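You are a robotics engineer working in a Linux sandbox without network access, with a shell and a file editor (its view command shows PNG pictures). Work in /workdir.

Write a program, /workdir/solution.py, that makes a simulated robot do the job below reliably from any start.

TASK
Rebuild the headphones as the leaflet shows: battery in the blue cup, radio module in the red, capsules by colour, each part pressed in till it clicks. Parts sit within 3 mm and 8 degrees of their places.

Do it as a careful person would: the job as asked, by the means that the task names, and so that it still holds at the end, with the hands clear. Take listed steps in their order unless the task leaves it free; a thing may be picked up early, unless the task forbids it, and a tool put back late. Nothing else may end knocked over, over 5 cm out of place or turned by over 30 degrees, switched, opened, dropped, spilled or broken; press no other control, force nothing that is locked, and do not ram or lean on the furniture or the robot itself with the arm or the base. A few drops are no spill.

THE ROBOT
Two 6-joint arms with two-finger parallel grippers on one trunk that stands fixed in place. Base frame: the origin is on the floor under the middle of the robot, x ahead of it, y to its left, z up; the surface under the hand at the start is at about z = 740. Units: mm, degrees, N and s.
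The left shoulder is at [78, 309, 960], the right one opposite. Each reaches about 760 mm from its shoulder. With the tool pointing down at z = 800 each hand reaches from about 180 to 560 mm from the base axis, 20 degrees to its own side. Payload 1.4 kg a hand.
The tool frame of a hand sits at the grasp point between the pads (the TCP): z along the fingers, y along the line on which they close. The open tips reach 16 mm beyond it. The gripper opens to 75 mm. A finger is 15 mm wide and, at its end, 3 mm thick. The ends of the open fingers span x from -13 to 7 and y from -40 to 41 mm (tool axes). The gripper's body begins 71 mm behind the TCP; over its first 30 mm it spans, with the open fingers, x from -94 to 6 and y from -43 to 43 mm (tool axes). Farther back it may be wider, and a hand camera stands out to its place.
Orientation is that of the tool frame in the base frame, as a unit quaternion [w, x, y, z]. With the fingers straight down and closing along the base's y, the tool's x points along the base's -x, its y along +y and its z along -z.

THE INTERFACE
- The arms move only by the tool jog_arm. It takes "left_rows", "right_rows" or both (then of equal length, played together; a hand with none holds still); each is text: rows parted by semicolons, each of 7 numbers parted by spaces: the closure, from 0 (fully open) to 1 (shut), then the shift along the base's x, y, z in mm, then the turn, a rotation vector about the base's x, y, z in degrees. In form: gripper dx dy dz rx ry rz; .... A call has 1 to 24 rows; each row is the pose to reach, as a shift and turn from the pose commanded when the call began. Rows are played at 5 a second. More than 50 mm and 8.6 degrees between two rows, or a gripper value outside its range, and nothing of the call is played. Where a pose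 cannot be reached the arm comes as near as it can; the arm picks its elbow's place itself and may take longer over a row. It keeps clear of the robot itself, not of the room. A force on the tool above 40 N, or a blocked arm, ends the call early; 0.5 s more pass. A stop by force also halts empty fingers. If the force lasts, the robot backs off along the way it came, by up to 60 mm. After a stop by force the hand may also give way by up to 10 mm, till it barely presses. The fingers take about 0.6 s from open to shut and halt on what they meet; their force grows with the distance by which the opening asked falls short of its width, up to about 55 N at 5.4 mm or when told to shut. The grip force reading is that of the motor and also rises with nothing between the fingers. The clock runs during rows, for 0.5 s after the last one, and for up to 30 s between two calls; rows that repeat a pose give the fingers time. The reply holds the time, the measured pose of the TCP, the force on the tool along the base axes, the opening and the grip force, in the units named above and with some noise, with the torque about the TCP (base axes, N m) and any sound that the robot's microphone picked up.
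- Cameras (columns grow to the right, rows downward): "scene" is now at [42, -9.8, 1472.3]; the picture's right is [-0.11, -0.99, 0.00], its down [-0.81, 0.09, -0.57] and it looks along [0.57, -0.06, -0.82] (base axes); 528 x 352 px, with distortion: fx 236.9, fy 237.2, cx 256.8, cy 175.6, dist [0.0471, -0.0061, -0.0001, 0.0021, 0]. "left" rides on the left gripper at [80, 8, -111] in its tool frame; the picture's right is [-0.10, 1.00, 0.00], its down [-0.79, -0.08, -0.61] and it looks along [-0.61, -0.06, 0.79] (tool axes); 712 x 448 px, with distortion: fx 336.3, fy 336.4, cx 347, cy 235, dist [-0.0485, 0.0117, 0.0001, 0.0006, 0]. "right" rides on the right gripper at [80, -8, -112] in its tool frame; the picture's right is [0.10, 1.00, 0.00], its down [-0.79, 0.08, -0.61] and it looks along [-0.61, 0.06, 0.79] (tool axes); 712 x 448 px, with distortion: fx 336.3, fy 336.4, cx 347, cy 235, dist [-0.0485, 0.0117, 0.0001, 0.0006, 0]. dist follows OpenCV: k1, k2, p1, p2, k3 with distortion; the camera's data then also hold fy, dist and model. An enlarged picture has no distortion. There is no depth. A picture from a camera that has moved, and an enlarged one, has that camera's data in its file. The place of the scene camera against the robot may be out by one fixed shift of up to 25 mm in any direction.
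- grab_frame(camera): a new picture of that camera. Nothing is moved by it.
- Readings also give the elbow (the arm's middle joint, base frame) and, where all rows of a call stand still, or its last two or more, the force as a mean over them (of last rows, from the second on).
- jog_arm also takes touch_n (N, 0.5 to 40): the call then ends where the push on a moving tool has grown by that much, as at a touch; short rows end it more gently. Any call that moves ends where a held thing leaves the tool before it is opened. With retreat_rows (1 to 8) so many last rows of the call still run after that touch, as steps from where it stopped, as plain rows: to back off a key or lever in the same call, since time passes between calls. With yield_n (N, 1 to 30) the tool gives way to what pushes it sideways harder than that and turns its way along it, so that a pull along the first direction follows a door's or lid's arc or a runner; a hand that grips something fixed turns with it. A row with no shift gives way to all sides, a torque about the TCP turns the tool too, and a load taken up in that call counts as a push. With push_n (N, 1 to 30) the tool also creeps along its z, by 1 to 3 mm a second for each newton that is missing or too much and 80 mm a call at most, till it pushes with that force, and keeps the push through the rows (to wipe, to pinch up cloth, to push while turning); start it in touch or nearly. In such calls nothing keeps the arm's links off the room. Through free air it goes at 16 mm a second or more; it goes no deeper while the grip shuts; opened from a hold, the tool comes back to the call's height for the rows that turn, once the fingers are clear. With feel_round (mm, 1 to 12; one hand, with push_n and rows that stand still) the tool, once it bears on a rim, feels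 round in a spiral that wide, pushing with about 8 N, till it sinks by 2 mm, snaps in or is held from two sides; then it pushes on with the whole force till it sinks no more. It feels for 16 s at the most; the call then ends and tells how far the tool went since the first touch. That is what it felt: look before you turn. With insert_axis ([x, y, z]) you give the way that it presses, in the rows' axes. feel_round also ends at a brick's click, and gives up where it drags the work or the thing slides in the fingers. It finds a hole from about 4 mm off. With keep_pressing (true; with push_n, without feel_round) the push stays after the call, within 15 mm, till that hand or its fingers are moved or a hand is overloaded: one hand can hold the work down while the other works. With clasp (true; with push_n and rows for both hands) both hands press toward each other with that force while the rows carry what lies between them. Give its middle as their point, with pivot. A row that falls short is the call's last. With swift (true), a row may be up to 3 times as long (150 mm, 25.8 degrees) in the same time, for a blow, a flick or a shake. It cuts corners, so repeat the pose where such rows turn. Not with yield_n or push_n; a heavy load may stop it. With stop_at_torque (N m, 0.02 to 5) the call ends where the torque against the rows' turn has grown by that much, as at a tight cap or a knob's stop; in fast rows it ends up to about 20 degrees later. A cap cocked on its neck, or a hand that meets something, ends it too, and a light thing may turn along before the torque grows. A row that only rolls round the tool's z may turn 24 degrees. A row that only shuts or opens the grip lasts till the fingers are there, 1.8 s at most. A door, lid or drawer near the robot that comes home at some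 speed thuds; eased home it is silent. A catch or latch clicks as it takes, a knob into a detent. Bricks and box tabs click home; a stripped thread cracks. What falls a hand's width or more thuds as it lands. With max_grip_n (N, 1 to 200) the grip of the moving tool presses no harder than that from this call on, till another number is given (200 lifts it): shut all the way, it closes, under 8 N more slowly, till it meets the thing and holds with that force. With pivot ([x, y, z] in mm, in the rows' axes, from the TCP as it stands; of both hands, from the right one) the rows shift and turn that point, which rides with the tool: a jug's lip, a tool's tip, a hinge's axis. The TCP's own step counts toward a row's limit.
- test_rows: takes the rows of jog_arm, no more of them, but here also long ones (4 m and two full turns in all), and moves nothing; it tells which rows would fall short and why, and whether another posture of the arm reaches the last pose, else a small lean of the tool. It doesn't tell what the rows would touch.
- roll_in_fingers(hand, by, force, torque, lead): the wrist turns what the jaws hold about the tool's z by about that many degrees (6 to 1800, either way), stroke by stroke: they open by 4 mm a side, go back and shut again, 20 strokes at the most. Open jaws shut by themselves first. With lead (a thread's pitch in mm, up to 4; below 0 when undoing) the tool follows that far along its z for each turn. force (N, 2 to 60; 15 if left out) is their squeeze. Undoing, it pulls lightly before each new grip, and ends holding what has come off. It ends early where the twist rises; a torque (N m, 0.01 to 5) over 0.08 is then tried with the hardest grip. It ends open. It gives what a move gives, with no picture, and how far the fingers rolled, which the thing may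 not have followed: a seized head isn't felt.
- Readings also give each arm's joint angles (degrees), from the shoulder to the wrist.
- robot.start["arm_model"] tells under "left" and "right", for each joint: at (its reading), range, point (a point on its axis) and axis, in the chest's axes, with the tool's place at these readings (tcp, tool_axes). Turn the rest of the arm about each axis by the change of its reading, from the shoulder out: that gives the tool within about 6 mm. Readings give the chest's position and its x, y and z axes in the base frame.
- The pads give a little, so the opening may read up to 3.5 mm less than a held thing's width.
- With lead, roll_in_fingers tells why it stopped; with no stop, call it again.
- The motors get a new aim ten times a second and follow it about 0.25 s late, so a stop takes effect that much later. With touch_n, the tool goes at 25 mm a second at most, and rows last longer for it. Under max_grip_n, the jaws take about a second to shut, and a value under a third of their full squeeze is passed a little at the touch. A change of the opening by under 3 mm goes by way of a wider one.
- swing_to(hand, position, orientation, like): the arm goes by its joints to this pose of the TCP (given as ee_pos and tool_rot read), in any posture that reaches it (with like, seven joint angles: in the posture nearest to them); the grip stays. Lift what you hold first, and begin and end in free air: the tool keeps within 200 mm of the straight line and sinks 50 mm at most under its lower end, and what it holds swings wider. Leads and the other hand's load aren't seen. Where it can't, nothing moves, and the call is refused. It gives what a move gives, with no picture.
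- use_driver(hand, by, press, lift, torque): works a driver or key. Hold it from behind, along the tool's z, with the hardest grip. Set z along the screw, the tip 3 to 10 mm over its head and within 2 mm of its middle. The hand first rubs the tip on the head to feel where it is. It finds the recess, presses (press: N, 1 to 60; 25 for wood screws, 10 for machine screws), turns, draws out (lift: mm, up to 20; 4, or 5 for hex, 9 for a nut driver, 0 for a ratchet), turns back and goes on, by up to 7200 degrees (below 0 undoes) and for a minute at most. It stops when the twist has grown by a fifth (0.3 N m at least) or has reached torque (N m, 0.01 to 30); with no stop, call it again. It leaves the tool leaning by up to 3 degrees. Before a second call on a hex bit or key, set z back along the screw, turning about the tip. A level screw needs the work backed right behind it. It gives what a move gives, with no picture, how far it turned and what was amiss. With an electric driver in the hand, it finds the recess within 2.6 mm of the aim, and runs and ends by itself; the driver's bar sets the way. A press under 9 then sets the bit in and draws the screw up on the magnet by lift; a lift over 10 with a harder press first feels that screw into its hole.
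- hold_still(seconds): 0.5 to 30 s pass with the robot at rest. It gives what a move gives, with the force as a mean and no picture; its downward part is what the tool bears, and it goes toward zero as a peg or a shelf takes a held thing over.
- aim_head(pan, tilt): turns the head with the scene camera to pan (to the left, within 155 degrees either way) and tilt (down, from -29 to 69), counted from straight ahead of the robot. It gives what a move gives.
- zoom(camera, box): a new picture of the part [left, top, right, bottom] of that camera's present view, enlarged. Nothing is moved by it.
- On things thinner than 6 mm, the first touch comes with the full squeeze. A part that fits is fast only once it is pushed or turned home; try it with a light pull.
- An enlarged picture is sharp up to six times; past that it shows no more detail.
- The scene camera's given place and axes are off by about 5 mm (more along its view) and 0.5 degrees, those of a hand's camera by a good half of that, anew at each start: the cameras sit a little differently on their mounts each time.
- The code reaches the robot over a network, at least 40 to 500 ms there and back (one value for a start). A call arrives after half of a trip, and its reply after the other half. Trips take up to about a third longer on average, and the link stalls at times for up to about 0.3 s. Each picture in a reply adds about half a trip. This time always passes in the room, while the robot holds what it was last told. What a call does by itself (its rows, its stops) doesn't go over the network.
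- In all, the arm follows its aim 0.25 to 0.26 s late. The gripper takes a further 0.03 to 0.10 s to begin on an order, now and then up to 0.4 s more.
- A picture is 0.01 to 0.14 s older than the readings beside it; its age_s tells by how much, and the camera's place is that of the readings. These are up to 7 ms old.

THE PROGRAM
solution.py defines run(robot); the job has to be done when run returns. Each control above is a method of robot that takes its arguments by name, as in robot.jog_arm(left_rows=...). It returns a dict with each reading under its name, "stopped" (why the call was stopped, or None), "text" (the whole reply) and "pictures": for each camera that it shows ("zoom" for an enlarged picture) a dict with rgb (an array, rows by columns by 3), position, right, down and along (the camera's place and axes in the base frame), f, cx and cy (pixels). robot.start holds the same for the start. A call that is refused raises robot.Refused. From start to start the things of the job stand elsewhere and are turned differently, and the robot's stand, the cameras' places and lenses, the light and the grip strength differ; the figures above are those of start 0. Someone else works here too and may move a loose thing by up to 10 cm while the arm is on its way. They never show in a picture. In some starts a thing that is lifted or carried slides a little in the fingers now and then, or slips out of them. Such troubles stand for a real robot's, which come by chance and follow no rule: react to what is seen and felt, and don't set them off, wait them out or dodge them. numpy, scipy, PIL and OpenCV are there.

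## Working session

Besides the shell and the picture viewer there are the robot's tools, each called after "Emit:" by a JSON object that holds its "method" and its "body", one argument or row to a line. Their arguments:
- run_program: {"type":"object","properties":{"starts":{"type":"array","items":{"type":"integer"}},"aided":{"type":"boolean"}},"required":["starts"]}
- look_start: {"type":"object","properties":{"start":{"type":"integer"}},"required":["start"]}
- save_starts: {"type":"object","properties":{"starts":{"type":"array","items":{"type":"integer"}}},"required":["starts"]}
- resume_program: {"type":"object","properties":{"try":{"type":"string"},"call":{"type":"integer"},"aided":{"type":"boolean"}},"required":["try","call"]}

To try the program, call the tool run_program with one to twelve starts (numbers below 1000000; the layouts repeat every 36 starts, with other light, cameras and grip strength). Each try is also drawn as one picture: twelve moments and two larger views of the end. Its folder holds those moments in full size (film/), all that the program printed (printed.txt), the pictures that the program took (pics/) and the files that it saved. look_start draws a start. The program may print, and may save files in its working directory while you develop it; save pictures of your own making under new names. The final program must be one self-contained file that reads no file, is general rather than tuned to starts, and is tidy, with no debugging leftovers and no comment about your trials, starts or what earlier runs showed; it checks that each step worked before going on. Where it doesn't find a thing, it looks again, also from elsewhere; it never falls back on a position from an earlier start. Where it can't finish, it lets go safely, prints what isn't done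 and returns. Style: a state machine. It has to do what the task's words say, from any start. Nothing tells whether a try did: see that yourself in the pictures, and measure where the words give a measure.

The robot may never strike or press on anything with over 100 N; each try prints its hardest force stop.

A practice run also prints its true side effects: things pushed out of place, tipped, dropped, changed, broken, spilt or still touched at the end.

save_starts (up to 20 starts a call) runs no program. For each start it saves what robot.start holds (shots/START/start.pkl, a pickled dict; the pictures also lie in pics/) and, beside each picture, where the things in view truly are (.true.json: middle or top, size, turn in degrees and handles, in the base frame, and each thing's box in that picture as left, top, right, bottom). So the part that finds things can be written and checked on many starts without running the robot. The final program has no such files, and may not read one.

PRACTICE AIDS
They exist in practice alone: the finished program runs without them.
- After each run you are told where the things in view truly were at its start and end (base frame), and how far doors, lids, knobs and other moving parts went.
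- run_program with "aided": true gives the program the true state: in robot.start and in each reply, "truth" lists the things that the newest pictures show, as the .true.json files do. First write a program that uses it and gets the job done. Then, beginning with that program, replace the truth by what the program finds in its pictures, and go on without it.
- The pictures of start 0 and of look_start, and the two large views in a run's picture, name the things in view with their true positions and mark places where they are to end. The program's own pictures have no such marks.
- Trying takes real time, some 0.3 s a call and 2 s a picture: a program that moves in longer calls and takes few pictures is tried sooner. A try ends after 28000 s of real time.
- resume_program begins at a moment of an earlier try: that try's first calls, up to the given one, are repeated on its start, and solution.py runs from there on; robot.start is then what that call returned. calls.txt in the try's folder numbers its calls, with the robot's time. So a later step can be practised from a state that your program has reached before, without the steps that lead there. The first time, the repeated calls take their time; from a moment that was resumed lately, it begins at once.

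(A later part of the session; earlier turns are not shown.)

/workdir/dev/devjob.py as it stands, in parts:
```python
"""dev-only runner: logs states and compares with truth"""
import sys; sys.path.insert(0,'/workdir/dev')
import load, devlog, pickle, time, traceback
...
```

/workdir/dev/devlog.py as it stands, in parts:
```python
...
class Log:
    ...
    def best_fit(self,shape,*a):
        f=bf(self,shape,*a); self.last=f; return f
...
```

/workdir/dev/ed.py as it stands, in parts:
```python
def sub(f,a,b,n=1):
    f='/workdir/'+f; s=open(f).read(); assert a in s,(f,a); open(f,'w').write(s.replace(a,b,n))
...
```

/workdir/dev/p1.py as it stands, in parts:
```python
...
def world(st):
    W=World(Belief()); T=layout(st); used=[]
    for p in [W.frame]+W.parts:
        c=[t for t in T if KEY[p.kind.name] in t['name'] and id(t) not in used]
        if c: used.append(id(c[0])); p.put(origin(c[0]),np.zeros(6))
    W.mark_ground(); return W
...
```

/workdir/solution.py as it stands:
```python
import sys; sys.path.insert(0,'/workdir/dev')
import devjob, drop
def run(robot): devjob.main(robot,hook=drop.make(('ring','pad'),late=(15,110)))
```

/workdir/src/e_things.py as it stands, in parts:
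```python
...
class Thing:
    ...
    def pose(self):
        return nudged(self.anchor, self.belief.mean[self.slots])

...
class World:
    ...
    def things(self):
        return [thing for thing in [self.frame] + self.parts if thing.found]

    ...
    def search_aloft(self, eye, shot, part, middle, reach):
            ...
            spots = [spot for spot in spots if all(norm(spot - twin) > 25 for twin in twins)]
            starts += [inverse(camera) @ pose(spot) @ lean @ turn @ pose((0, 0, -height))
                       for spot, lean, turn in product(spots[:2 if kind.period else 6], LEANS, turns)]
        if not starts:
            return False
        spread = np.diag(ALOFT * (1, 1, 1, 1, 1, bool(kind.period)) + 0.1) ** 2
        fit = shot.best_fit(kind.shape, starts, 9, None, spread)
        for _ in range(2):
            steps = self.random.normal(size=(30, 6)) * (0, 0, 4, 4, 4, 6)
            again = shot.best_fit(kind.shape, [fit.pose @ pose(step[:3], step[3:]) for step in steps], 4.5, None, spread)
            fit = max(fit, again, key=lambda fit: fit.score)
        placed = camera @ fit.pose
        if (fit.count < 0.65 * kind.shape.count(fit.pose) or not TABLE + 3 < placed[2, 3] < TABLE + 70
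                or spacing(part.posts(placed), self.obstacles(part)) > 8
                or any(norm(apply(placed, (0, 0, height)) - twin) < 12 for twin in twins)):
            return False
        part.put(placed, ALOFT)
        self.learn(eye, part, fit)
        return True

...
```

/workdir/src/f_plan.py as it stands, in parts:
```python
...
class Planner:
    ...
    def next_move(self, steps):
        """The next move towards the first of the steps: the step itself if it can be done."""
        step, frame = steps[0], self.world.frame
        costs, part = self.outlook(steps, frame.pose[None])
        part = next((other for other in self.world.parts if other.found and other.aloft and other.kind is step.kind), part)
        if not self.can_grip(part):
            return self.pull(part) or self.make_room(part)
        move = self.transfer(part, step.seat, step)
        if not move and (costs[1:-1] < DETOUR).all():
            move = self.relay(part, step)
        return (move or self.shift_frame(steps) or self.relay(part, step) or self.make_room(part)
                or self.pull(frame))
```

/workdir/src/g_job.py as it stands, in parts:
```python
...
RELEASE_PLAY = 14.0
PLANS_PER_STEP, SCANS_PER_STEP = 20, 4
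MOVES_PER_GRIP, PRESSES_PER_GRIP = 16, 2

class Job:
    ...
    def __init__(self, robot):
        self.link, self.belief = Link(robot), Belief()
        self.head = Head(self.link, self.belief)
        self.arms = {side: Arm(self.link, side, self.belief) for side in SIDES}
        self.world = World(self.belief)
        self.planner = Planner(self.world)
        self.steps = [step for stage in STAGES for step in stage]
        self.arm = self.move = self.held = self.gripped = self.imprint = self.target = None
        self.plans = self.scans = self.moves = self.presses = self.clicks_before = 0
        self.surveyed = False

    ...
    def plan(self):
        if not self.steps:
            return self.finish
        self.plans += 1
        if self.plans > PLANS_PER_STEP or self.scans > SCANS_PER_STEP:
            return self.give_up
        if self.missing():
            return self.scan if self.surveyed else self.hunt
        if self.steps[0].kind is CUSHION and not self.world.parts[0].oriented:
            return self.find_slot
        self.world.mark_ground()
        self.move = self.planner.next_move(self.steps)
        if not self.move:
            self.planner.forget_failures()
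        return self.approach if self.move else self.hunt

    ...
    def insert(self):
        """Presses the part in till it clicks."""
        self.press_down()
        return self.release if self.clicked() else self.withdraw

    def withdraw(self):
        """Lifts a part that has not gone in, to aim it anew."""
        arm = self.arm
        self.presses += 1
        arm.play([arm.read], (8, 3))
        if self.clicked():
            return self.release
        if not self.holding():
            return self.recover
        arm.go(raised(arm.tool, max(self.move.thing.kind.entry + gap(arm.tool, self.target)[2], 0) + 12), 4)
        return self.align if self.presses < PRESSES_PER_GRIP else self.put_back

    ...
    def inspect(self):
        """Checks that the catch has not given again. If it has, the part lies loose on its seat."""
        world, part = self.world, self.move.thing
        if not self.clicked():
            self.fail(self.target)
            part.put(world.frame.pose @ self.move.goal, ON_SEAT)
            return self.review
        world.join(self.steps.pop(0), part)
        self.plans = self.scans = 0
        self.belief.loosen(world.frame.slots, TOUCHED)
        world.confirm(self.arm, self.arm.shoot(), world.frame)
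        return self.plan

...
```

```bash
cd /workdir; cat src/b_shapes.py src/c_vision.py; cat dev/build.py; cat dev/ed.py
```

```text
# ---------------------------------------------------------------------------- shapes

@dataclass
class Shape:
    """What a camera can see of a thing.

    edges: (points, tangents, outward directions, colour on the inner side)
    bodies: (corners of a convex body, its colour), seen by their outline
    tubes: (x, y, inner radius, outer radius, bottom, top), which hide what lies behind them
    rims: circular edges that show only on the side that is nearer to the eye
    """
    edges: list = field(default_factory=list)
    bodies: list = field(default_factory=list)
    tubes: list = field(default_factory=list)
    rims: list = field(default_factory=list)

    def __add__(self, other):
        return Shape(self.edges + other.edges, self.bodies + other.bodies, self.tubes + other.tubes,
                     self.rims + other.rims)

    def moved(self, x, y, z):
        shift = np.array([x, y, z], float)
        return Shape([(points + shift, *rest) for points, *rest in self.edges],
                     [(corners + shift, colour) for corners, colour in self.bodies],
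                     [(a + x, b + y, inner, outer, low + z, high + z)
                      for a, b, inner, outer, low, high in self.tubes],
                     [(points + shift, *rest) for points, *rest in self.rims])

    def hidden(self, points, eye):
        """Which of the points a tube hides from the eye."""
        result = np.zeros(len(points), bool)
        slope = (eye[:2] - points[:, :2]) / np.maximum(eye[2] - points[:, 2:], 1.0)
        for x, y, inner, outer, low, high in self.tubes:
            first, last = np.maximum(low - points[:, 2], 0.4), high - points[:, 2]
            foot = points[:, :2] - (x, y)
            nearest = -(foot * slope).sum(1) / np.maximum((slope ** 2).sum(1), 1e-9)
            radii = [norm(foot + slope * rise[:, None])
                     for rise in (np.clip(nearest, first, np.maximum(first, last)), first, last)]
            result |= (last > first) & (radii[0] < outer) & (np.maximum(*radii[1:]) > inner)
        return result

    def seen_from(self, eye):
        """Points, tangents, outward directions and colours of the edges that the eye sees."""
        pieces = self.edges + [(*outline(corners, eye), colour) for corners, colour in self.bodies]
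        for points, tangents, outward, colour in self.rims:
            near = dot(outward, eye - points.mean(0)) > 0.15 * norm(eye - points.mean(0))
            pieces.append((points[near], tangents[near], outward[near], colour))
        points, tangents, outward = (np.vstack([piece[i] for piece in pieces]) for i in range(3))
        colours = np.repeat([piece[3] for piece in pieces], [len(piece[0]) for piece in pieces])
        shown = ~self.hidden(points, eye)
        return points[shown], tangents[shown], outward[shown], colours[shown]

    def count(self, placed):
        """How many edge points it shows at this pose in a camera."""
        return len(self.seen_from(inverse(placed)[:3, 3])[0])


def hull_of(points):
    return cv2.convexHull(points.astype(np.float32))[:, 0]


def depth_in(hull, points):
    """How far the points lie inside a flat convex hull."""
    sides = unit(np.roll(hull, -1, 0) - hull)
    return dot(points[..., None, :] - hull, np.column_stack([-sides[:, 1], sides[:, 0]])).min(-1)


def outline(corners, eye, count=72):
    """Evenly spread points on the outline of a convex body, with their directions."""
    ahead = unit(corners.mean(0) - eye)
    across = np.linalg.svd(ahead[None])[2][1:]
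    rays = corners - eye
    drawn = 1000 * rays @ across.T / (rays @ ahead)[:, None]
    hull = cv2.convexHull(drawn.astype(np.float32), returnPoints=False)[:, 0]
    following = np.roll(hull, -1)
    lengths = norm(drawn[following] - drawn[hull])
    ends = np.cumsum(lengths)
    along = (np.arange(count) + 0.5) / count * ends[-1]
    side = np.searchsorted(ends, along)
    stretch = corners[following[side]] - corners[hull[side]]
    points = corners[following[side]] - stretch * ((ends[side] - along) / lengths[side])[:, None]
    return points, unit(stretch), unit(points - corners.mean(0))


def circle(radius, z, colour, count=56, outward=None):
    angles = (np.arange(count) + 0.5) * 2 * np.pi / count
    radial = np.column_stack([np.cos(angles), np.sin(angles), np.zeros(count)])
    across = radial if outward is None else np.tile(np.array(outward, float), (count, 1))
    return radial * radius + (0, 0, z), np.cross((0, 0, 1), radial), across, colour


def line(start, end, outward, colour, count=6):
    start, end = np.array(start, float), np.array(end, float)
    points = start + (np.arange(count)[:, None] + 0.5) / count * (end - start)
    return points, np.tile(unit(end - start), (count, 1)), np.tile(np.array(outward, float), (count, 1)), colour


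def lathe(*profile):
    """Corners of a round body, from (radius, height) pairs."""
    return np.vstack([circle(radius, z, None, 48)[0] for radius, z in profile])


def block(length, width, height, rounding):
    """Corners of a box with rounded edges."""
    steps = np.radians([0, 30, 60, 90])
    ball = np.array([(np.cos(e) * np.cos(a), np.cos(e) * np.sin(a), np.sin(e)) for e in steps for a in steps])
    corner = np.array([length, width, height]) / 2 - rounding + rounding * ball
    signs = [(a, b, c) for a in (1, -1) for b in (1, -1) for c in (1, -1)]
    return np.vstack([corner * sign for sign in signs]) + (0, 0, height / 2)

# ---------------------------------------------------------------------------- pictures

COLOURS = {
    "red": lambda r, g, b: np.minimum(r - g, r + b - 2 * g),
    "blue": lambda r, g, b: b - g,
    "yellow": lambda r, g, b: np.minimum(r, g) - b - np.maximum(r - g, 0) / 2,
    "green": lambda r, g, b: g - np.maximum(r, b),
    "brown": lambda r, g, b: r - b,
}
CONTRAST = 0.2
BLEEDING = 0.6
GLARE = 238
SMALL_STEPS = [pose(step[:3], step[3:]) for step in 0.01 * np.eye(6)]


class View:
    """One picture, as maps that tell how much of each colour its pixels have."""

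    def __init__(self, picture, balance):
        self.rgb = cv2.GaussianBlur(picture["rgb"].astype(np.float32) * np.float32(balance), (0, 0), 0.7)
        self.size = np.array(self.rgb.shape[1::-1])
        self.focal = np.array([picture["f"], picture.get("fy", picture["f"])])
        self.centre = np.array([picture["cx"], picture["cy"]])
        self.dist = np.array(picture.get("dist", np.zeros(5)), float)
        self.maps = {"glare": np.float32(picture["rgb"].mean(-1) > GLARE)}

    def project(self, points):
        xy = points[..., :2] / np.maximum(points[..., 2:], 1.0)
        k1, k2, p1, p2, k3 = self.dist
        square = np.minimum((xy ** 2).sum(-1, keepdims=True), 3.0)
        skew = 2 * (xy @ (p2, p1))[..., None]
        radial = 1 + square * (k1 + square * (k2 + square * k3))
        return (xy * (radial + skew) + square * (p2, p1)) * self.focal + self.centre

    def contains(self, pixels, margin=4):
        return ((pixels >= margin) & (pixels <= self.size - 1 - margin)).all(-1)

    def map(self, colour):
        """'light', 'dark', one of COLOURS, or 'not' and one of these."""
        if colour not in self.maps:
            r, g, b = cv2.split(self.rgb)
            total = r + g + b + 30
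            if colour == "dark" or colour.startswith("not "):
                self.maps[colour] = -self.map("light" if colour == "dark" else colour[4:])
            elif colour == "light":
                self.maps[colour] = np.sqrt(total) / 10
            else:
                self.maps[colour] = np.clip(3 * COLOURS[colour](r, g, b) / total, 0, 0.9)
        return self.maps[colour]

    def sample(self, colours, pixels):
        """For each row of pixels, the values in the map of that row's colour."""
        values = np.zeros(pixels.shape[:-1], np.float32)
        for colour in set(colours):
            rows = colours == colour
            values[rows] = cv2.remap(self.map(colour), pixels[rows].astype(np.float32), None,
                                     cv2.INTER_LINEAR, borderMode=cv2.BORDER_REPLICATE)
        return values

    def grain(self):
        """The direction of the edge at each pixel, doubled so that it does not matter which side is lighter."""
        root = np.sqrt(self.rgb + 10)
        doubled = ((cv2.Sobel(root, -1, 1, 0) + 1j * cv2.Sobel(root, -1, 0, 1)) ** 2).sum(-1)
        doubled /= abs(doubled) + 6
        return np.dstack([doubled.real, doubled.imag]).astype(np.float32)


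@dataclass
class Fit:
    """A thing's pose in the camera, what the picture says of it, and how many of its edges were found.

    Edges that are lost in glare count little against the share.
    """
    pose: np.ndarray
    information: np.ndarray
    pull: np.ndarray
    share: float
    count: int

    @property
    def score(self):
        return self.share * self.count / (self.count + 15)

    def good(self, share, count=25):
        return self.share >= share and self.count >= count


class Shot:
    """The pictures that one camera took from one place, from the widest to the most enlarged."""

    def __init__(self, views, covers=()):
        self.views = views
        self.covers = list(covers)

    def covered(self, points):
        """Which points (in the camera's frame) lie behind one of the convex covers."""
        result = np.zeros(len(points), bool)
        xy = points[:, :2] / np.maximum(points[:, 2:], 1.0)
        for corners in self.covers:
            result |= depth_in(hull_of(corners[:, :2] / np.maximum(corners[:, 2:], 1.0)), xy) > -0.012
        return result

    def edges(self, shape, placed):
        """Yields, for each view, the edge points that it shows best.

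        With them come their pixels, outward normals, colours, and pixels per mm.
        """
        points, tangents, outward, colours = shape.seen_from(inverse(placed)[:3, 3])
        seen = apply(placed, points)
        left = (seen[:, 2] > 30) & ~self.covered(seen)
        for view in reversed(self.views):
            pixels = view.project(seen)
            own = left & view.contains(pixels)
            left &= ~own
            if own.any():
                along, out = (view.project(apply(placed, points[own] + 0.1 * step[own])) - pixels[own]
                              for step in (tangents, outward))
                normals = unit(along[:, ::-1] * (1, -1))
                normals *= np.sign((normals * out).sum(1))[:, None]
                yield view, points[own], pixels[own], normals, colours[own], view.focal[0] / seen[own, 2]

    def slide(self, shape, placed, reach):
        """The best score of the shape, moved by up to reach in its own plane, and its pose there."""
        steps = np.arange(-reach, reach + 0.1, 1.5)
        shifts = np.stack(np.meshgrid(steps, steps, [0.0]), -1).reshape(-1, 3)
        score, count = np.zeros(len(shifts)), 0
        for view, points, pixels, normals, colours, scale in self.edges(shape, placed):
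            per_mm = np.stack([view.project(apply(placed, points + axis)) - pixels for axis in np.eye(3)], 1)
            moved = pixels[:, None] + shifts @ per_mm
            side = (normals * np.maximum(1.6 * scale, 1.2)[:, None])[:, None]
            contrast = view.sample(colours, moved - side) - view.sample(colours, moved + side)
            score += np.tanh(contrast / CONTRAST).sum(0)
            count += len(points)
        best = np.argmax(score - 0.002 * count * norm(shifts))
        return score[best] / (count + 20), placed @ pose(shifts[best])

    def measure(self, shape, placed, reach):
        """Looks for each edge within reach: its offset, the offset's gradient, noise, strength and glare.

        The gradient is by the pose, and by the pixels that a colour bleeds over its edge.
        """
        found = []
        for view, points, pixels, normals, colours, scale in self.edges(shape, placed):
            span = max(reach * np.median(scale), 2.0)
            steps = np.arange(-span - 1.5, span + 1.6, 0.5)
            across = (pixels[:, None] + steps[:, None] * normals[:, None]).astype(np.float32)
            drop, change = (profile[:, :-6] - profile[:, 6:] for profile in (
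                view.sample(colours, across), cv2.remap(view.rgb, across, None, cv2.INTER_LINEAR)))
            steps, rows = steps[3:-3], np.arange(len(points))
            peak = np.argmax(np.tanh(drop / (2 * CONTRAST)) * np.exp(-0.5 * (steps / span) ** 2), 1)
            strength = drop[rows, peak] / CONTRAST
            drop = dot(change, unit(change[rows, peak])[:, None])
            for _ in range(4):
                peak = np.clip(peak, 1, len(steps) - 2)
                peak += np.argmax([drop[rows, peak + k] for k in (-1, 0, 1)], 0) - 1
            inside = (peak > 0) & (peak < len(steps) - 1)
            peak = np.clip(peak, 1, len(steps) - 2)
            before, top, after = (drop[rows, peak + k] for k in (-1, 0, 1))
            curvature = np.minimum(before - 2 * top + after, -1e-6)
            offset = steps[peak] + np.clip(0.25 * (before - after) / curvature, -0.5, 0.5)
            bleeding = [-1 if colour.startswith(("dark", "not ")) else 1 for colour in colours]
            gradient = np.column_stack([dot(view.project(apply(placed @ small, points)) - pixels, normals) / 0.01
                                        for small in SMALL_STEPS] + [bleeding])
            noise = np.hypot(0.1, 0.25 / scale)
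            glare = cv2.remap(view.maps["glare"], across, None, cv2.INTER_LINEAR).mean(1) > 0.8
            found.append((offset / scale, gradient / scale[:, None], noise, strength * inside, glare))
        return [np.concatenate(column) for column in zip(*found)]

    def fit(self, shape, start, prior, spread):
        """Draws the shape onto its edges. spread is the covariance of the prior pose, in its own axes."""
        placed, belief = start, np.linalg.inv(block_diag(spread, BLEEDING ** 2))
        for reach in (2.5, 2.0, 1.5, 1.0, 0.7, 0.6):
            measured = self.measure(shape, placed, reach)
            if not measured:
                return Fit(prior, np.zeros((6, 6)), np.zeros(6), 0.0, 0)
            offset, gradient, noise, strength, glare = measured
            trust = np.clip(2 * strength - 0.3, 0, 1) / (4 * noise ** 2)
            off_prior, step = np.append(twist(inverse(prior) @ placed), 0), np.zeros(7)
            for _ in range(4):
                rest = offset - gradient @ step
                weight = trust / (1 + (rest / np.hypot(noise, 0.3 * reach)) ** 2) ** 2
                information = gradient.T @ (gradient * weight[:, None])
                step = np.linalg.solve(information + belief, gradient.T @ (weight * offset) - belief @ off_prior)
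            placed = placed @ pose(step[:3], step[3:6])
        rest = offset - gradient @ step
        good = (abs(rest) < 0.2 + 2 * noise) & (strength > 0.25)
        blurred = np.outer(information[:6, 6], information[6, :6]) / (information + belief)[6, 6]
        pull = gradient[:, :6].T @ (weight * rest)
        share = good.sum() / (len(good) - 0.75 * (glare & ~good).sum())
        return Fit(placed, information[:6, :6] - blurred, pull, share, int(good.sum()))

    def best_fit(self, shape, starts, reach, prior, spread):
        """The best fit from the likeliest of the starts. Without a prior, each start is its own."""
        slid = sorted((self.slide(shape, start, reach) for start in starts), key=lambda found: -found[0])
        fits = []
        for _, start in slid[:3]:
            fit = self.fit(shape, start, start if prior is None else prior, spread)
            if 0.25 < fit.share < 0.8:
                again = self.slide(shape, fit.pose, 3)[1]
                fits.append(self.fit(shape, again, again if prior is None else prior, spread))
            fits.append(fit)
        return max(fits, key=lambda fit: fit.score)

    def shows(self, placed):
        """Whether the origin of a pose in the camera is in plain view."""
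        point, view = placed[None, :3, 3], self.views[0]
        return point[0, 2] > 30 and view.contains(view.project(point), 20)[0] and not self.covered(point)[0]

    def spots(self, camera, mark, middle, reach):
        """Places on the table within reach of middle where a ring-shaped mark shows, best first."""
        colour, height, inner, outer, beyond = mark
        steps = np.arange(-reach - 60, reach + 60.1, 2.0)
        grid = np.stack(np.meshgrid(middle[0] + steps, middle[1] + steps, [TABLE + height]), -1)[:, :, 0]
        seen = apply(inverse(camera), grid)
        plan, shown = np.zeros(grid.shape[:2], np.float32), np.zeros(grid.shape[:2], bool)
        for view in self.views:
            pixels = view.project(seen).astype(np.float32)
            own = view.contains(pixels, 1) & (seen[..., 2] > 30)
            plan[own] = cv2.remap(view.map(colour), pixels, None, cv2.INTER_LINEAR)[own]
            shown |= own
        if not shown.any():
            return []
        plan[~shown] = np.median(plan[shown])
        radius = 2.0 * np.hypot(*np.mgrid[-31:32, -31:32])
        zones = [(radius >= inner) & (radius <= outer), (radius > beyond) & (radius < beyond + 9)]
        if inner > 0:
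            zones.append((radius < inner - 2) & (radius > inner - 11))
        means = [cv2.filter2D(plan, -1, zone.astype(np.float32) / zone.sum()) for zone in zones]
        around = cv2.filter2D(plan ** 2, -1, zones[1].astype(np.float32) / zones[1].sum()) - means[1] ** 2
        score = means[0] - np.max(means[1:], 0) - 0.5 * np.sqrt(abs(around))
        peaks = (score >= cv2.dilate(score, np.ones((9, 9)))) & (score > 0) & shown
        peaks &= norm(grid[..., :2] - middle[:2]) <= reach
        return grid[peaks][np.argsort(-score[peaks])][:, :2]


class Imprint:
    """The edges that a held part shows to the hand's camera. They stay in place unless it slides."""

    def __init__(self, shot, shape, placed):
        view = shot.views[0]
        mask = np.zeros(view.rgb.shape[:2], np.uint8)
        edges = apply(placed, shape.seen_from(inverse(placed)[:3, 3])[0])
        for corners, value, rim in [(edges, 1, 4)] + [(cover, 0, 8) for cover in shot.covers]:
            hull = np.int32(hull_of(view.project(corners)).round())
            cv2.polylines(cv2.fillConvexPoly(mask, hull, value), [hull], True, value, rim)
        self.grain = view.grain() * mask[..., None]

    def is_in(self, shot, reach=25):
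        padded = cv2.copyMakeBorder(shot.views[0].grain(), *[reach] * 4, cv2.BORDER_CONSTANT)
        match = cv2.matchTemplate(padded, self.grain, cv2.TM_CCORR) / ((self.grain ** 2).sum() + 1)
        return match[reach - 1:reach + 2, reach - 1:reach + 2].max() > max(0.4, match.max() - 0.02)


def camera_pose(picture):
    """Where the readings put the camera of this picture."""
    matrix = np.eye(4)
    axes = np.column_stack([picture[name] for name in ("right", "down", "along")])
    matrix[:3, :3] = Rotation.from_matrix(axes).as_matrix()
    matrix[:3, 3] = picture["position"]
    return matrix


def white_balance(rgb):
    """Gains that make the table, the commonest grey of a picture, a middle grey."""
    pixels = rgb[::4, ::4].reshape(-1, 3).astype(float)
    level = pixels.mean(1)
    grey = (level > 55) & (level < 215) & (np.ptp(pixels, axis=1) < 0.35 * level)
    return 125 / np.median(pixels[grey] if grey.sum() > 100 else pixels + 1, axis=0)

"""concatenates src into solution.py"""
import glob
s=''.join(open(f).read() for f in sorted(glob.glob('/workdir/src/[a-z]_*.py')))
open('/workdir/solution.py','w').write(s)
print(len(s.split('\n')),'lines')
def sub(f,a,b,n=1):
    f='/workdir/'+f; s=open(f).read(); assert a in s,(f,a); open(f,'w').write(s.replace(a,b,n))
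def span(f,a,b,new):
    f='/workdir/'+f; s=open(f).read(); i=s.index(a); j=s.index(b,i+1) if b else len(s); open(f,'w').write(s[:i]+new+s[j:])
A,B,C,D,E,F,G=['src/'+n+'.py' for n in 'a_head b_shapes c_vision d_arm e_things f_plan g_job'.split()]
```

```bash
cd /workdir/dev; cat > /tmp/e1.py <<'EOF'
import sys; sys.path.insert(0,'/workdir/dev')
from ed import *
sub(E,"""            steps = self.random.normal(size=(30, 6)) * (0, 0, 4, 4, 4, 6)
            again = shot.best_fit(kind.shape, [fit.pose @ pose(step[:3], step[3:]) for step in steps], 4.5, None, spread)
            fit = max(fit, again, key=lambda fit: fit.score)
""","""            steps = self.random.normal(size=(30, 6)) * (0, 0, 4, 4, 4, 6)
            starts = [fit.pose @ pose(step[:3], step[3:]) for step in steps]
            fit = max(fit, shot.best_fit(kind.shape, starts, 4.5, None, spread), key=lambda fit: fit.score)
""")
sub(F,"""        part = next((other for other in self.world.parts if other.found and other.aloft and other.kind is step.kind), part)
""","""        part = next((other for other in self.world.things() if other.aloft and other.kind is step.kind), part)
""")
EOF
python3 /tmp/e1.py; cd ..; awk 'length>120 {print FILENAME": "FNR}' src/*.py; ls runs | tail -8; ls runs/036*; python3 dev/brief.py 036 | cut -c1-300 | head -80
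```

```text
035_start34
035_start35
036_start2
036_start24
036_start26
036_start28
036_start31
036_start33
runs/036_start2:
calls.txt
film
film.png
log.txt
ov
pics
printed.txt
recs.pkl
solution.py

runs/036_start24:
calls.txt
film
film.png
log.txt
ov
pics
printed.txt
recs.pkl
solution.py

runs/036_start26:
calls.txt
film
film.png
log.txt
ov
pics
printed.txt
recs.pkl
solution.py

runs/036_start28:
calls.txt
film
film.png
log.txt
ov
pics
printed.txt
recs.pkl
solution.py

runs/036_start31:
calls.txt
film
film.png
log.txt
ov
pics
printed.txt
recs.pkl
solution.py

runs/036_start33:
calls.txt
film
film.png
log.txt
ov
pics
printed.txt
recs.pkl
solution.py
036_start2  [battery r0] [radio mod r0] 
 baffle ri l0 NOTE DROP baffle ring 74 before the seat NOTE travel failed [-12.2 -68.1 -0.1 2. 1. -65.4] RECOVER SCAN NOTE lies [420.0, 67.0, 748.0] tilt 0 #120 search(baffl T) [baffle ri l0] 
 baffle ri r0 NOTE DROP baffle ring 84 before the seat NOTE travel failed [18.5 72.8 1.8 -0. -0.1 -5. ] RECOVER SCAN NOTE lies [378.0, -282.0, 748.0] tilt 0 #170 search(baffl T) [baffle ri r0] [blue caps r10] [red capsu r0] 
 ear pad l0 NOTE DROP ear pad 20 before the seat RECOVER SCAN NOTE lies [448.0, -18.0, 777.0] tilt 36 #295 search(ear F) NOTE aloft ear pad True 0.99 71 [451. -27.6 767.1 -26.7 24.9 -1.3] cpu 0.8 
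 ear pad l0 #309 held(T 0.74 [-1.2, -0.6, -1.9, -0.9, 3.6, 0.2]) NOTE slid [-1.2 -0.6 -1.9 -0.9 3.6 0.2] insert: snap 
 ear pad r0 NOTE DROP ear pad 22 before the seat RECOVER SCAN NOTE lies [455.0, -227.0, 777.0] tilt 36 #350 search(ear F) NOTE aloft ear pad True 0.98 60 [ 457.1 -224.5 765.9 26.8 24. 5. ] cpu 0.8 
 ear pad r19 NOTE slid [-0.1 0.2 -0.8 -1.4 -0.3 0.1] insert: snap APPROACH insert: snap FINISH END real 3319 cpu 23
036_start24  [battery l0] 
 radio mod r26 #84 held(T 0.65 [-0.1, 0.1, -0.0, 0.0, 0.0, -0.3]) insert: snap 
 baffle ri l0 NOTE DROP baffle ring 39 before the seat RECOVER SCAN NOTE lies [541.0, 186.0, 761.0] tilt 22 #125 search(baffl F) NOTE aloft baffle ring True 0.96 153 [536.1 178.8 754.4 -22.1 -3.6 3.7] cpu 0.7 
 baffle ri l0 NOTE slid [ 1.3 -0.5 -0.4 -1.9 -0.6 0. ] insert: snap 
 baffle ri r26 NOTE DROP baffle ring 34 before the seat NOTE travel failed [ 1.7 27.6 0.1 -0.7 -0.4 -14.7] RECOVER SCAN NOTE lies [529.0, -71.0, 765.0] tilt 31 #178 search(baffl F) NOTE aloft baffle ring True 0.95 165 [524. -69.4 759.2 29.2 -11.6 8.6] cpu 0.9 
 baffle ri r19 NOTE slid [ 0.9 -0.2 -0.1 0.9 0.1 -0.1] insert: snap [blue caps l19] 
 red capsu r26 #261 held(T 0.64 [0.1, -0.1, 0.1, 0.0, -0.2, -0.1]) insert: snap 
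 ear pad l-30 [-139. 13. 0. 0. 0. 0.] 
 ear pad l10 NOTE DROP ear pad 25 before the seat RECOVER SCAN NOTE lies [561.0, 168.0, 776.0] tilt 34 #329 search(ear F) #329 search(ear F) #332 search(ear F) #332 search(ear F) #336 search(ear F) NOTE aloft ear pad True 0.80 67 [546.6 157.8 766. -32.5 9.7 0.8] cpu 0.9 
 ear pad l10 NOTE slid [-0.3 -0.1 0.5 -0. -0.4 0.4] insert: snap 
 ear pad r32 NOTE DROP ear pad 53 before the seat RECOVER SCAN NOTE lies [594.0, -88.0, 769.0] tilt 23 #388 search(ear F) #388 search(ear F) #391 search(ear F) #391 search(ear F) #398 search(ear F) #398 search(ear F) #404 search(ear F) NOTE aloft ear pad True 0.86 80 [580.2 -88.5 756.5 18.6 12.3 6. 
 ear pad r32 NOTE slid [ 1. 0. -0.6 0.2 0.5 0.1] insert: snap 
 frame r32 [ -46. -164. 0. 0. -0. 98.] APPROACH insert: snap FINISH END real 3052 cpu 37
036_start26  [battery l0] [radio mod r0] 
 baffle ri l0 NOTE DROP baffle ring 87 before the seat NOTE travel failed [ 11.3 -51.8 -0.3 -0.2 -0.3 -10.8] RECOVER SCAN NOTE lies [396.0, 146.0, 748.0] tilt 0 #127 search(baffl T) [baffle ri l0] 
 baffle ri r0 NOTE DROP baffle ring 89 before the seat NOTE travel failed [-9.2 61.4 0.9 0.5 -0. 9.5] RECOVER SCAN NOTE lies [428.0, -184.0, 748.0] tilt 0 #178 search(baffl T) [baffle ri r0] [blue caps l0] [red capsu r0] 
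 ear pad l0 NOTE DROP ear pad 33 before the seat RECOVER SCAN NOTE lies [453.0, 97.0, 779.0] tilt 41 #299 search(ear F) NOTE aloft ear pad True 0.95 63 [448.3 89.6 770.4 -33.9 23.8 -2.2] cpu 0.6 
 ear pad l10 NOTE slid [-0.3 0.3 0.2 -0.9 0.1 0.7] insert: o snap 
 ear pad r0 NOTE DROP ear pad 61 before the seat NOTE travel failed [-20.1 22.6 6.3 0.1 -0.3 6.5] RECOVER SCAN NOTE lies [471.0, -137.0, 753.0] tilt 0 #353 search(ear F) #353 search(ear T) 
 ear pad r0 #364 held(T 0.64 [-4.0, 0.6, -0.5, -0.3, 0.1, 1.7]) insert: snap 
 frame r19 [-85. 23. 0. 0. -0. 49.] APPROACH insert: snap FINISH END real 3077 cpu 27
036_start28 
 battery l32 insert: o o o snap [radio mod l10] 
 baffle ri l32 NOTE DROP baffle ring 44 before the seat NOTE travel failed [ 21.9 -21.3 0.1 -0.6 0.9 -13.9] RECOVER SCAN NOTE lies [543.0, 124.0, 761.0] tilt 23 #145 search(baffl F) NOTE aloft baffle ring True 0.98 167 [550.9 125.6 754.1 -15.2 -17.6 -8.8] cpu 0.9 
 baffle ri l26 NOTE slid [ 0.8 0.1 -0.9 0.1 0.3 0.2] insert: snap 
 baffle ri r26 NOTE DROP baffle ring 28 before the seat RECOVER SCAN NOTE lies [494.0, -13.0, 762.0] tilt 23 #202 search(baffl F) #202 search(baffl F) #205 search(baffl F) NOTE aloft baffle ring True 0.96 126 [497.7 -8.8 753.8 12.3 19.9 19.7] cpu 0.6 
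 baffle ri r32 
 baffle ri r32 NOTE slid [-0. 0.5 -0.1 -1.3 -0.3 0.8] insert: snap [blue caps l32] 
 red capsu l26 insert: o snap 
 ear pad l32 NOTE DROP ear pad 78 before the seat NOTE travel failed [-10.4 -62.1 1.8 -0.9 0.2 -25.5] RECOVER SCAN NOTE lies [586.0, 166.0, 753.0] tilt 0 #349 search(ear F) #349 search(ear T) [ear pad l32] 
 ear pad r26 NOTE DROP ear pad 95 before the seat NOTE travel failed [-26.9 51. 1.5 0.2 0.1 9.4] RECOVER SCAN NOTE lies [537.0, -22.0, 753.0] tilt 0 #402 search(ear F) #402 search(ear F) #405 search(ear F) #405 search(ear T) 
 ear pad r26 #420 held(T 0.63 [-0.3, -0.2, -0.1, 0.2, 0.0, -0.6]) insert: snap APPROACH insert: snap FINISH END real 3165 cpu 31
036_start31  [battery l0] [radio mod r10] 
 baffle ri l0 NOTE DROP baffle ring 58 before the seat NOTE travel failed [-15.8 -51.7 0.8 -0.4 -0.6 40.3] RECOVER SCAN NOTE lies [456.0, 144.0, 762.0] tilt 23 #124 search(baffl F) NOTE aloft baffle ring True 0.98 167 [453.7 144.2 754.8 -23.1 -1.8 9.4] cpu 0.7 
 baffle ri l0 NOTE slid [-1. -0.7 0. -1. -0.4 0.3] insert: snap 
 baffle ri r0 NOTE DROP baffle ring 25 before the seat RECOVER SCAN NOTE lies [464.0, -108.0, 766.0] tilt 32 #176 search(baffl F) NOTE aloft baffle ring True 0.99 161 [462.7 -98.6 759.7 32.6 1. 4.7] cpu 0.6 
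 baffle ri r0 NOTE slid [-1.5 -0.1 0.1 -0. 1.6 -0.4] insert: snap [blue caps l0] [red capsu r0] 
 ear pad l0 NOTE DROP ear pad 69 before the seat NOTE travel failed [-34.9 -32.2 4.9 -0. -1.1 0.4] RECOVER SCAN NOTE lies [534.0, 138.0, 753.0] tilt 0 #304 search(ear F) #304 search(ear F) #307 search(ear F) #307 search(ear F) #310 search(ear F) #310 search(ear T) [ear pad l0] 
 ear pad r26 NOTE DROP ear pad 36 before the seat RECOVER SCAN NOTE lies [464.0, 71.0, 788.0] tilt 0 #363 search(ear F) #363 search(ear F) #366 search(ear F) #366 search(ear F) #371 search(ear F) #371 search(ear F) #376 search(ear F) #376 search(ear F) #382 search(ear F) #382 search(ear F) #388 sear
 ear pad r0 #452 held(T 0.52 [-3.4, 0.1, -1.0, -1.0, -0.5, 1.4]) insert: o o o o WITHDRAW insert: o o o o WITHDRAW PUT_BACK SET_DOWN 
 ear pad r0 #539 held(T 0.47 [-4.1, -0.1, -1.2, 1.1, -0.3, -2.2]) insert: o o o o WITHDRAW insert: o o o o WITHDRAW PUT_BACK SET_DOWN 
 ear pad r10 #625 held(T 0.51 [-4.6, 0.4, -0.7, -0.8, -0.6, 2.0]) insert: o o o o WITHDRAW insert: o o o o WITHDRAW PUT_BACK SET_DOWN 
 ear pad r10 #716 held(T 0.56 [-2.8, 0.3, -0.9, 0.9, -0.7, -1.4]) insert: o o o o WITHDRAW insert: o o o o WITHDRAW PUT_BACK SET_DOWN 
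 ear pad r0 #810 held(T 0.58 [-3.3, 0.1, -0.7, 0.7, -0.1, -1.6]) insert: o o o o WITHDRAW insert: o o o o WITHDRAW PUT_BACK SET_DOWN 
 ear pad r0 #902 held(T 0.51 [-5.9, 0.3, -1.0, -1.0, -0.2, 2.7]) insert: o o o o WITHDRAW insert: o o o o WITHDRAW PUT_BACK SET_DOWN 
 ear pad r10 #992 held(T 0.65 [-1.1, 0.5, -1.7, -1.7, -1.3, 0.9]) insert: o o o o WITHDRAW #1024 held(T 0.62 [-0.4, 0.6, -1.9, -2.3, 1.0, 0.9]) NOTE slid [-0.4 0.6 -1.9 -2.3 1. 0.9] insert: o o o o WITHDRAW PUT_BACK SET_DOWN 
 ear pad r10 #1081 held(T 0.58 [-1.7, 0.1, -0.6, 0.7, -0.6, -0.8]) insert: o o o o WITHDRAW insert: o o o o WITHDRAW PUT_BACK SET_DOWN 
 ear pad r19 #1180 held(T 0.65 [-3.3, 0.5, -1.4, -1.5, -1.2, 1.9]) insert: o o o o WITHDRAW insert: o o o o WITHDRAW PUT_BACK SET_DOWN 
 ear pad r19 #1272 held(T 0.62 [-2.0, -0.0, -1.3, 1.4, -1.5, -1.2]) insert: o o o o WITHDRAW insert: o o o o WITHDRAW PUT_BACK SET_DOWN 
 ear pad r0 #1371 held(F 0.37 [0.0, 0.0, 0.0, 0.0, 0.0, 0.0]) insert: o o o o WITHDRAW insert: o o o o WITHDRAW PUT_BACK SET_DOWN 
 ear pad r19 #1457 held(T 0.65 [-1.4, -0.1, -0.6, 0.8, -0.4, -1.0]) insert: o o o o WITHDRAW #1490 held(T 0.64 [-0.6, -0.5, -3.1, 2.2, 0.5, -0.7]) NOTE slid [-0.6 -0.5 -3.1 2.2 0.5 -0.7] insert: o o o o WITHDRAW PUT_BACK SET_DOWN 
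 ear pad r19 #1549 held(T 0.63 [-2.2, 0.4, -1.3, -1.2, -1.1, 1.3]) insert: o o o o WITHDRAW #1583 held(T 0.64 [-0.0, 0.6, -2.3, -2.4, 1.7, 0.9]) NOTE slid [-0. 0.6 -2.3 -2.4 1.7 0.9] insert: o o o o WITHDRAW PUT_BACK SET_DOWN 
 ear pad r26 #1640 held(T 0.66 [-1.0, 0.0, -0.2, 0.3, -0.4, -0.5]) insert: o o o o WITHDRAW #1673 held(T 0.67 [0.0, 0.1, -2.2, 1.2, -0.3, 0.4]) NOTE slid [ 0. 0.1 -2.2 1.2 -0.3 0.4] insert: o o o o WITHDRAW PUT_BACK SET_DOWN 
 ear pad r0 #1729 held(F 0.32 [0.0, 0.0, 0.0, 0.0, 0.0, 0.0]) insert: o o o o WITHDRAW insert: o o o o WITHDRAW PUT_BACK SET_DOWN 
 ear pad r0 #1821 held(F 0.38 [0.0, 0.0, 0.0, 0.0, 0.0, 0.0]) insert: o o o o WITHDRAW insert: o o o o WITHDRAW PUT_BACK SET_DOWN 
 ear pad r10 #1914 held(T 0.56 [-1.0, 0.2, -0.8, -0.8, -0.6, 0.6]) insert: o o o o WITHDRAW insert: o o o o WITHDRAW PUT_BACK SET_DOWN GIVE_UP END real 9954 cpu 74
036_start33  [battery l0] [radio mod l10] 
 baffle ri l0 NOTE DROP baffle ring 81 before the seat NOTE travel failed [ 1.2 -59.6 1.7 -0.9 -0.2 -3.6] RECOVER SCAN NOTE lies [428.0, 265.0, 748.0] tilt 0 #118 search(baffl T) [baffle ri l0] 
 baffle ri r10 NOTE DROP baffle ring 89 before the seat NOTE travel failed [ -9.9 85.5 8.1 -2. -2.2 -107.1] RECOVER SCAN NOTE lies [406.0, -87.0, 748.0] tilt 0 #171 search(baffl T) [baffle ri r10] [blue caps l0] [red capsu l10] 
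 ear pad l10 NOTE DROP ear pad 64 before the seat NOTE travel failed [-39.7 -35.6 7.1 -0.4 -0.2 -33.4] RECOVER SCAN NOTE lies [508.0, 222.0, 753.0] tilt 0 #291 search(ear F) #291 search(ear T) [ear pad l0] 
 ear pad r10 NOTE DROP ear pad 39 before the seat NOTE travel failed [-18.3 18.5 10.2 0.5 -1.1 0.9] RECOVER SCAN NOTE lies [486.0, -29.0, 773.0] tilt 30 #346 search(ear F) NOTE aloft ear pad True 1.00 72 [482.2 -23. 761.9 26.5 14.9 13.6] cpu 0.8 
 ear pad r10 NOTE slid [-0.1 -0.1 -0.8 -0.4 0.2 0.4] insert: snap 
 frame l19 [-3. 88. 0. -0. 0. 70.] APPROACH insert: snap FINISH END real 2745 cpu 28
```

```bash
cd /workdir/dev; cat > /tmp/e2.py <<'EOF'
import sys; sys.path.insert(0,'/workdir/dev')
from ed import *
sub(G,"PLANS_PER_STEP, SCANS_PER_STEP = 20, 4\n","PLANS_PER_STEP, SCANS_PER_STEP, MISSES_PER_STEP = 20, 4, 11\n")
sub(G,"self.plans = self.scans = self.moves = self.presses = self.clicks_before = 0","self.plans = self.scans = self.misses = self.moves = self.presses = self.clicks_before = 0")
sub(G,"if self.plans > PLANS_PER_STEP or self.scans > SCANS_PER_STEP:","if self.plans > PLANS_PER_STEP or self.scans > SCANS_PER_STEP or self.misses > MISSES_PER_STEP:")
sub(G,"        self.presses += 1\n","        self.presses, self.misses = self.presses + 1, self.misses + 1\n")
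sub(G,"        self.plans = self.scans = 0\n","        self.plans = self.scans = self.misses = 0\n")
EOF
python3 /tmp/e2.py; cd ..; python3 dev/build.py; python3 -m py_compile solution.py; python3 -m pyflakes solution.py 2>&1 | head; awk 'length>120' solution.py; grep -n "open(\|import \|print(" solution.py; cp solution.py final_candidate2.py; rm -rf src_bak8; cp -r src src_bak8; sed -n 310,345p src/d_arm.py
```

```text
1897 lines
python3.13: No module named pyflakes
11:import re
12:from dataclasses import dataclass, field
13:from itertools import product
15:import cv2
16:import numpy as np
17:from scipy.linalg import block_diag
18:from scipy.spatial.transform import Rotation
1568:        self.imprint = Imprint(shot, shape, inverse(self.arm.mount) @ self.held)
1877:        print("The headphones are rebuilt.")
1885:        print("Not done:", ", ".join(f"{step.kind.name} ({step.cup or 'band'})" for step in self.steps))
1895:            print("The robot refused a call:", refusal)
        """Poses from over start to over end, swung round the shoulder with the TCP at least so high."""
        base = shoulder(self.side)

        def polar(tool):
            offset = tool[:3, 3] - base
            bearing = np.degrees(np.arctan2(offset[1], offset[0]))
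            yaw, pitch, roll = Rotation.from_matrix(tool[:3, :3] * (-1, 1, -1)).as_euler("ZYX", degrees=True)
            return np.array([bearing, norm(offset[:2]), max(tool[2, 3], height), wrapped(yaw - bearing), -pitch, roll])

        first, last = polar(start), polar(end)
        count = int(max(norm(end[:3, 3] - start[:3, 3]) / 28, abs(last - first)[[0, 3, 4, 5]].sum() / 7)) + 2
        poses, farthest = [], max(500, Posture(self.side, end).span)
        for bearing, radius, z, turn, pitch, roll in np.linspace(first, last, count):
            outward = np.array([np.cos(np.radians(bearing)), np.sin(np.radians(bearing)), 0])
            tool = tool_pose(base * (1, 1, 0) + radius * outward + z * UP, bearing + turn, pitch, roll)
            for _ in range(70):
                posture = Posture(self.side, tool)
                cramped = posture.angles[3] > 85
                if posture.span < farthest and not cramped:
                    break
                tool = pose(-3 * (UP if cramped and tool[2, 3] > height + 3 else outward)) @ tool
            poses.append(tool)
        return poses

    def travel(self, target, height=TRAVEL_HEIGHT):
        """Rises to the height, swings over the target and comes down to it. False if it does not get there."""
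        target = self.reading_for(target)
        height += self.read[2, 3] - self.tool[2, 3]
        top = self.route(self.read, self.read, height)[0]
        if top[2, 3] > self.read[2, 3] + 8:
            self.play([top], (15, 5))
            if self.read[2, 3] < top[2, 3] - 22:
                return False
        route = self.route(self.aim, target, height)
        down = [nudged(target, gap(target, route[-1]) * share) for share in (0.5, 0.2, 0.05, 0)]
        self.play(route + down)
```

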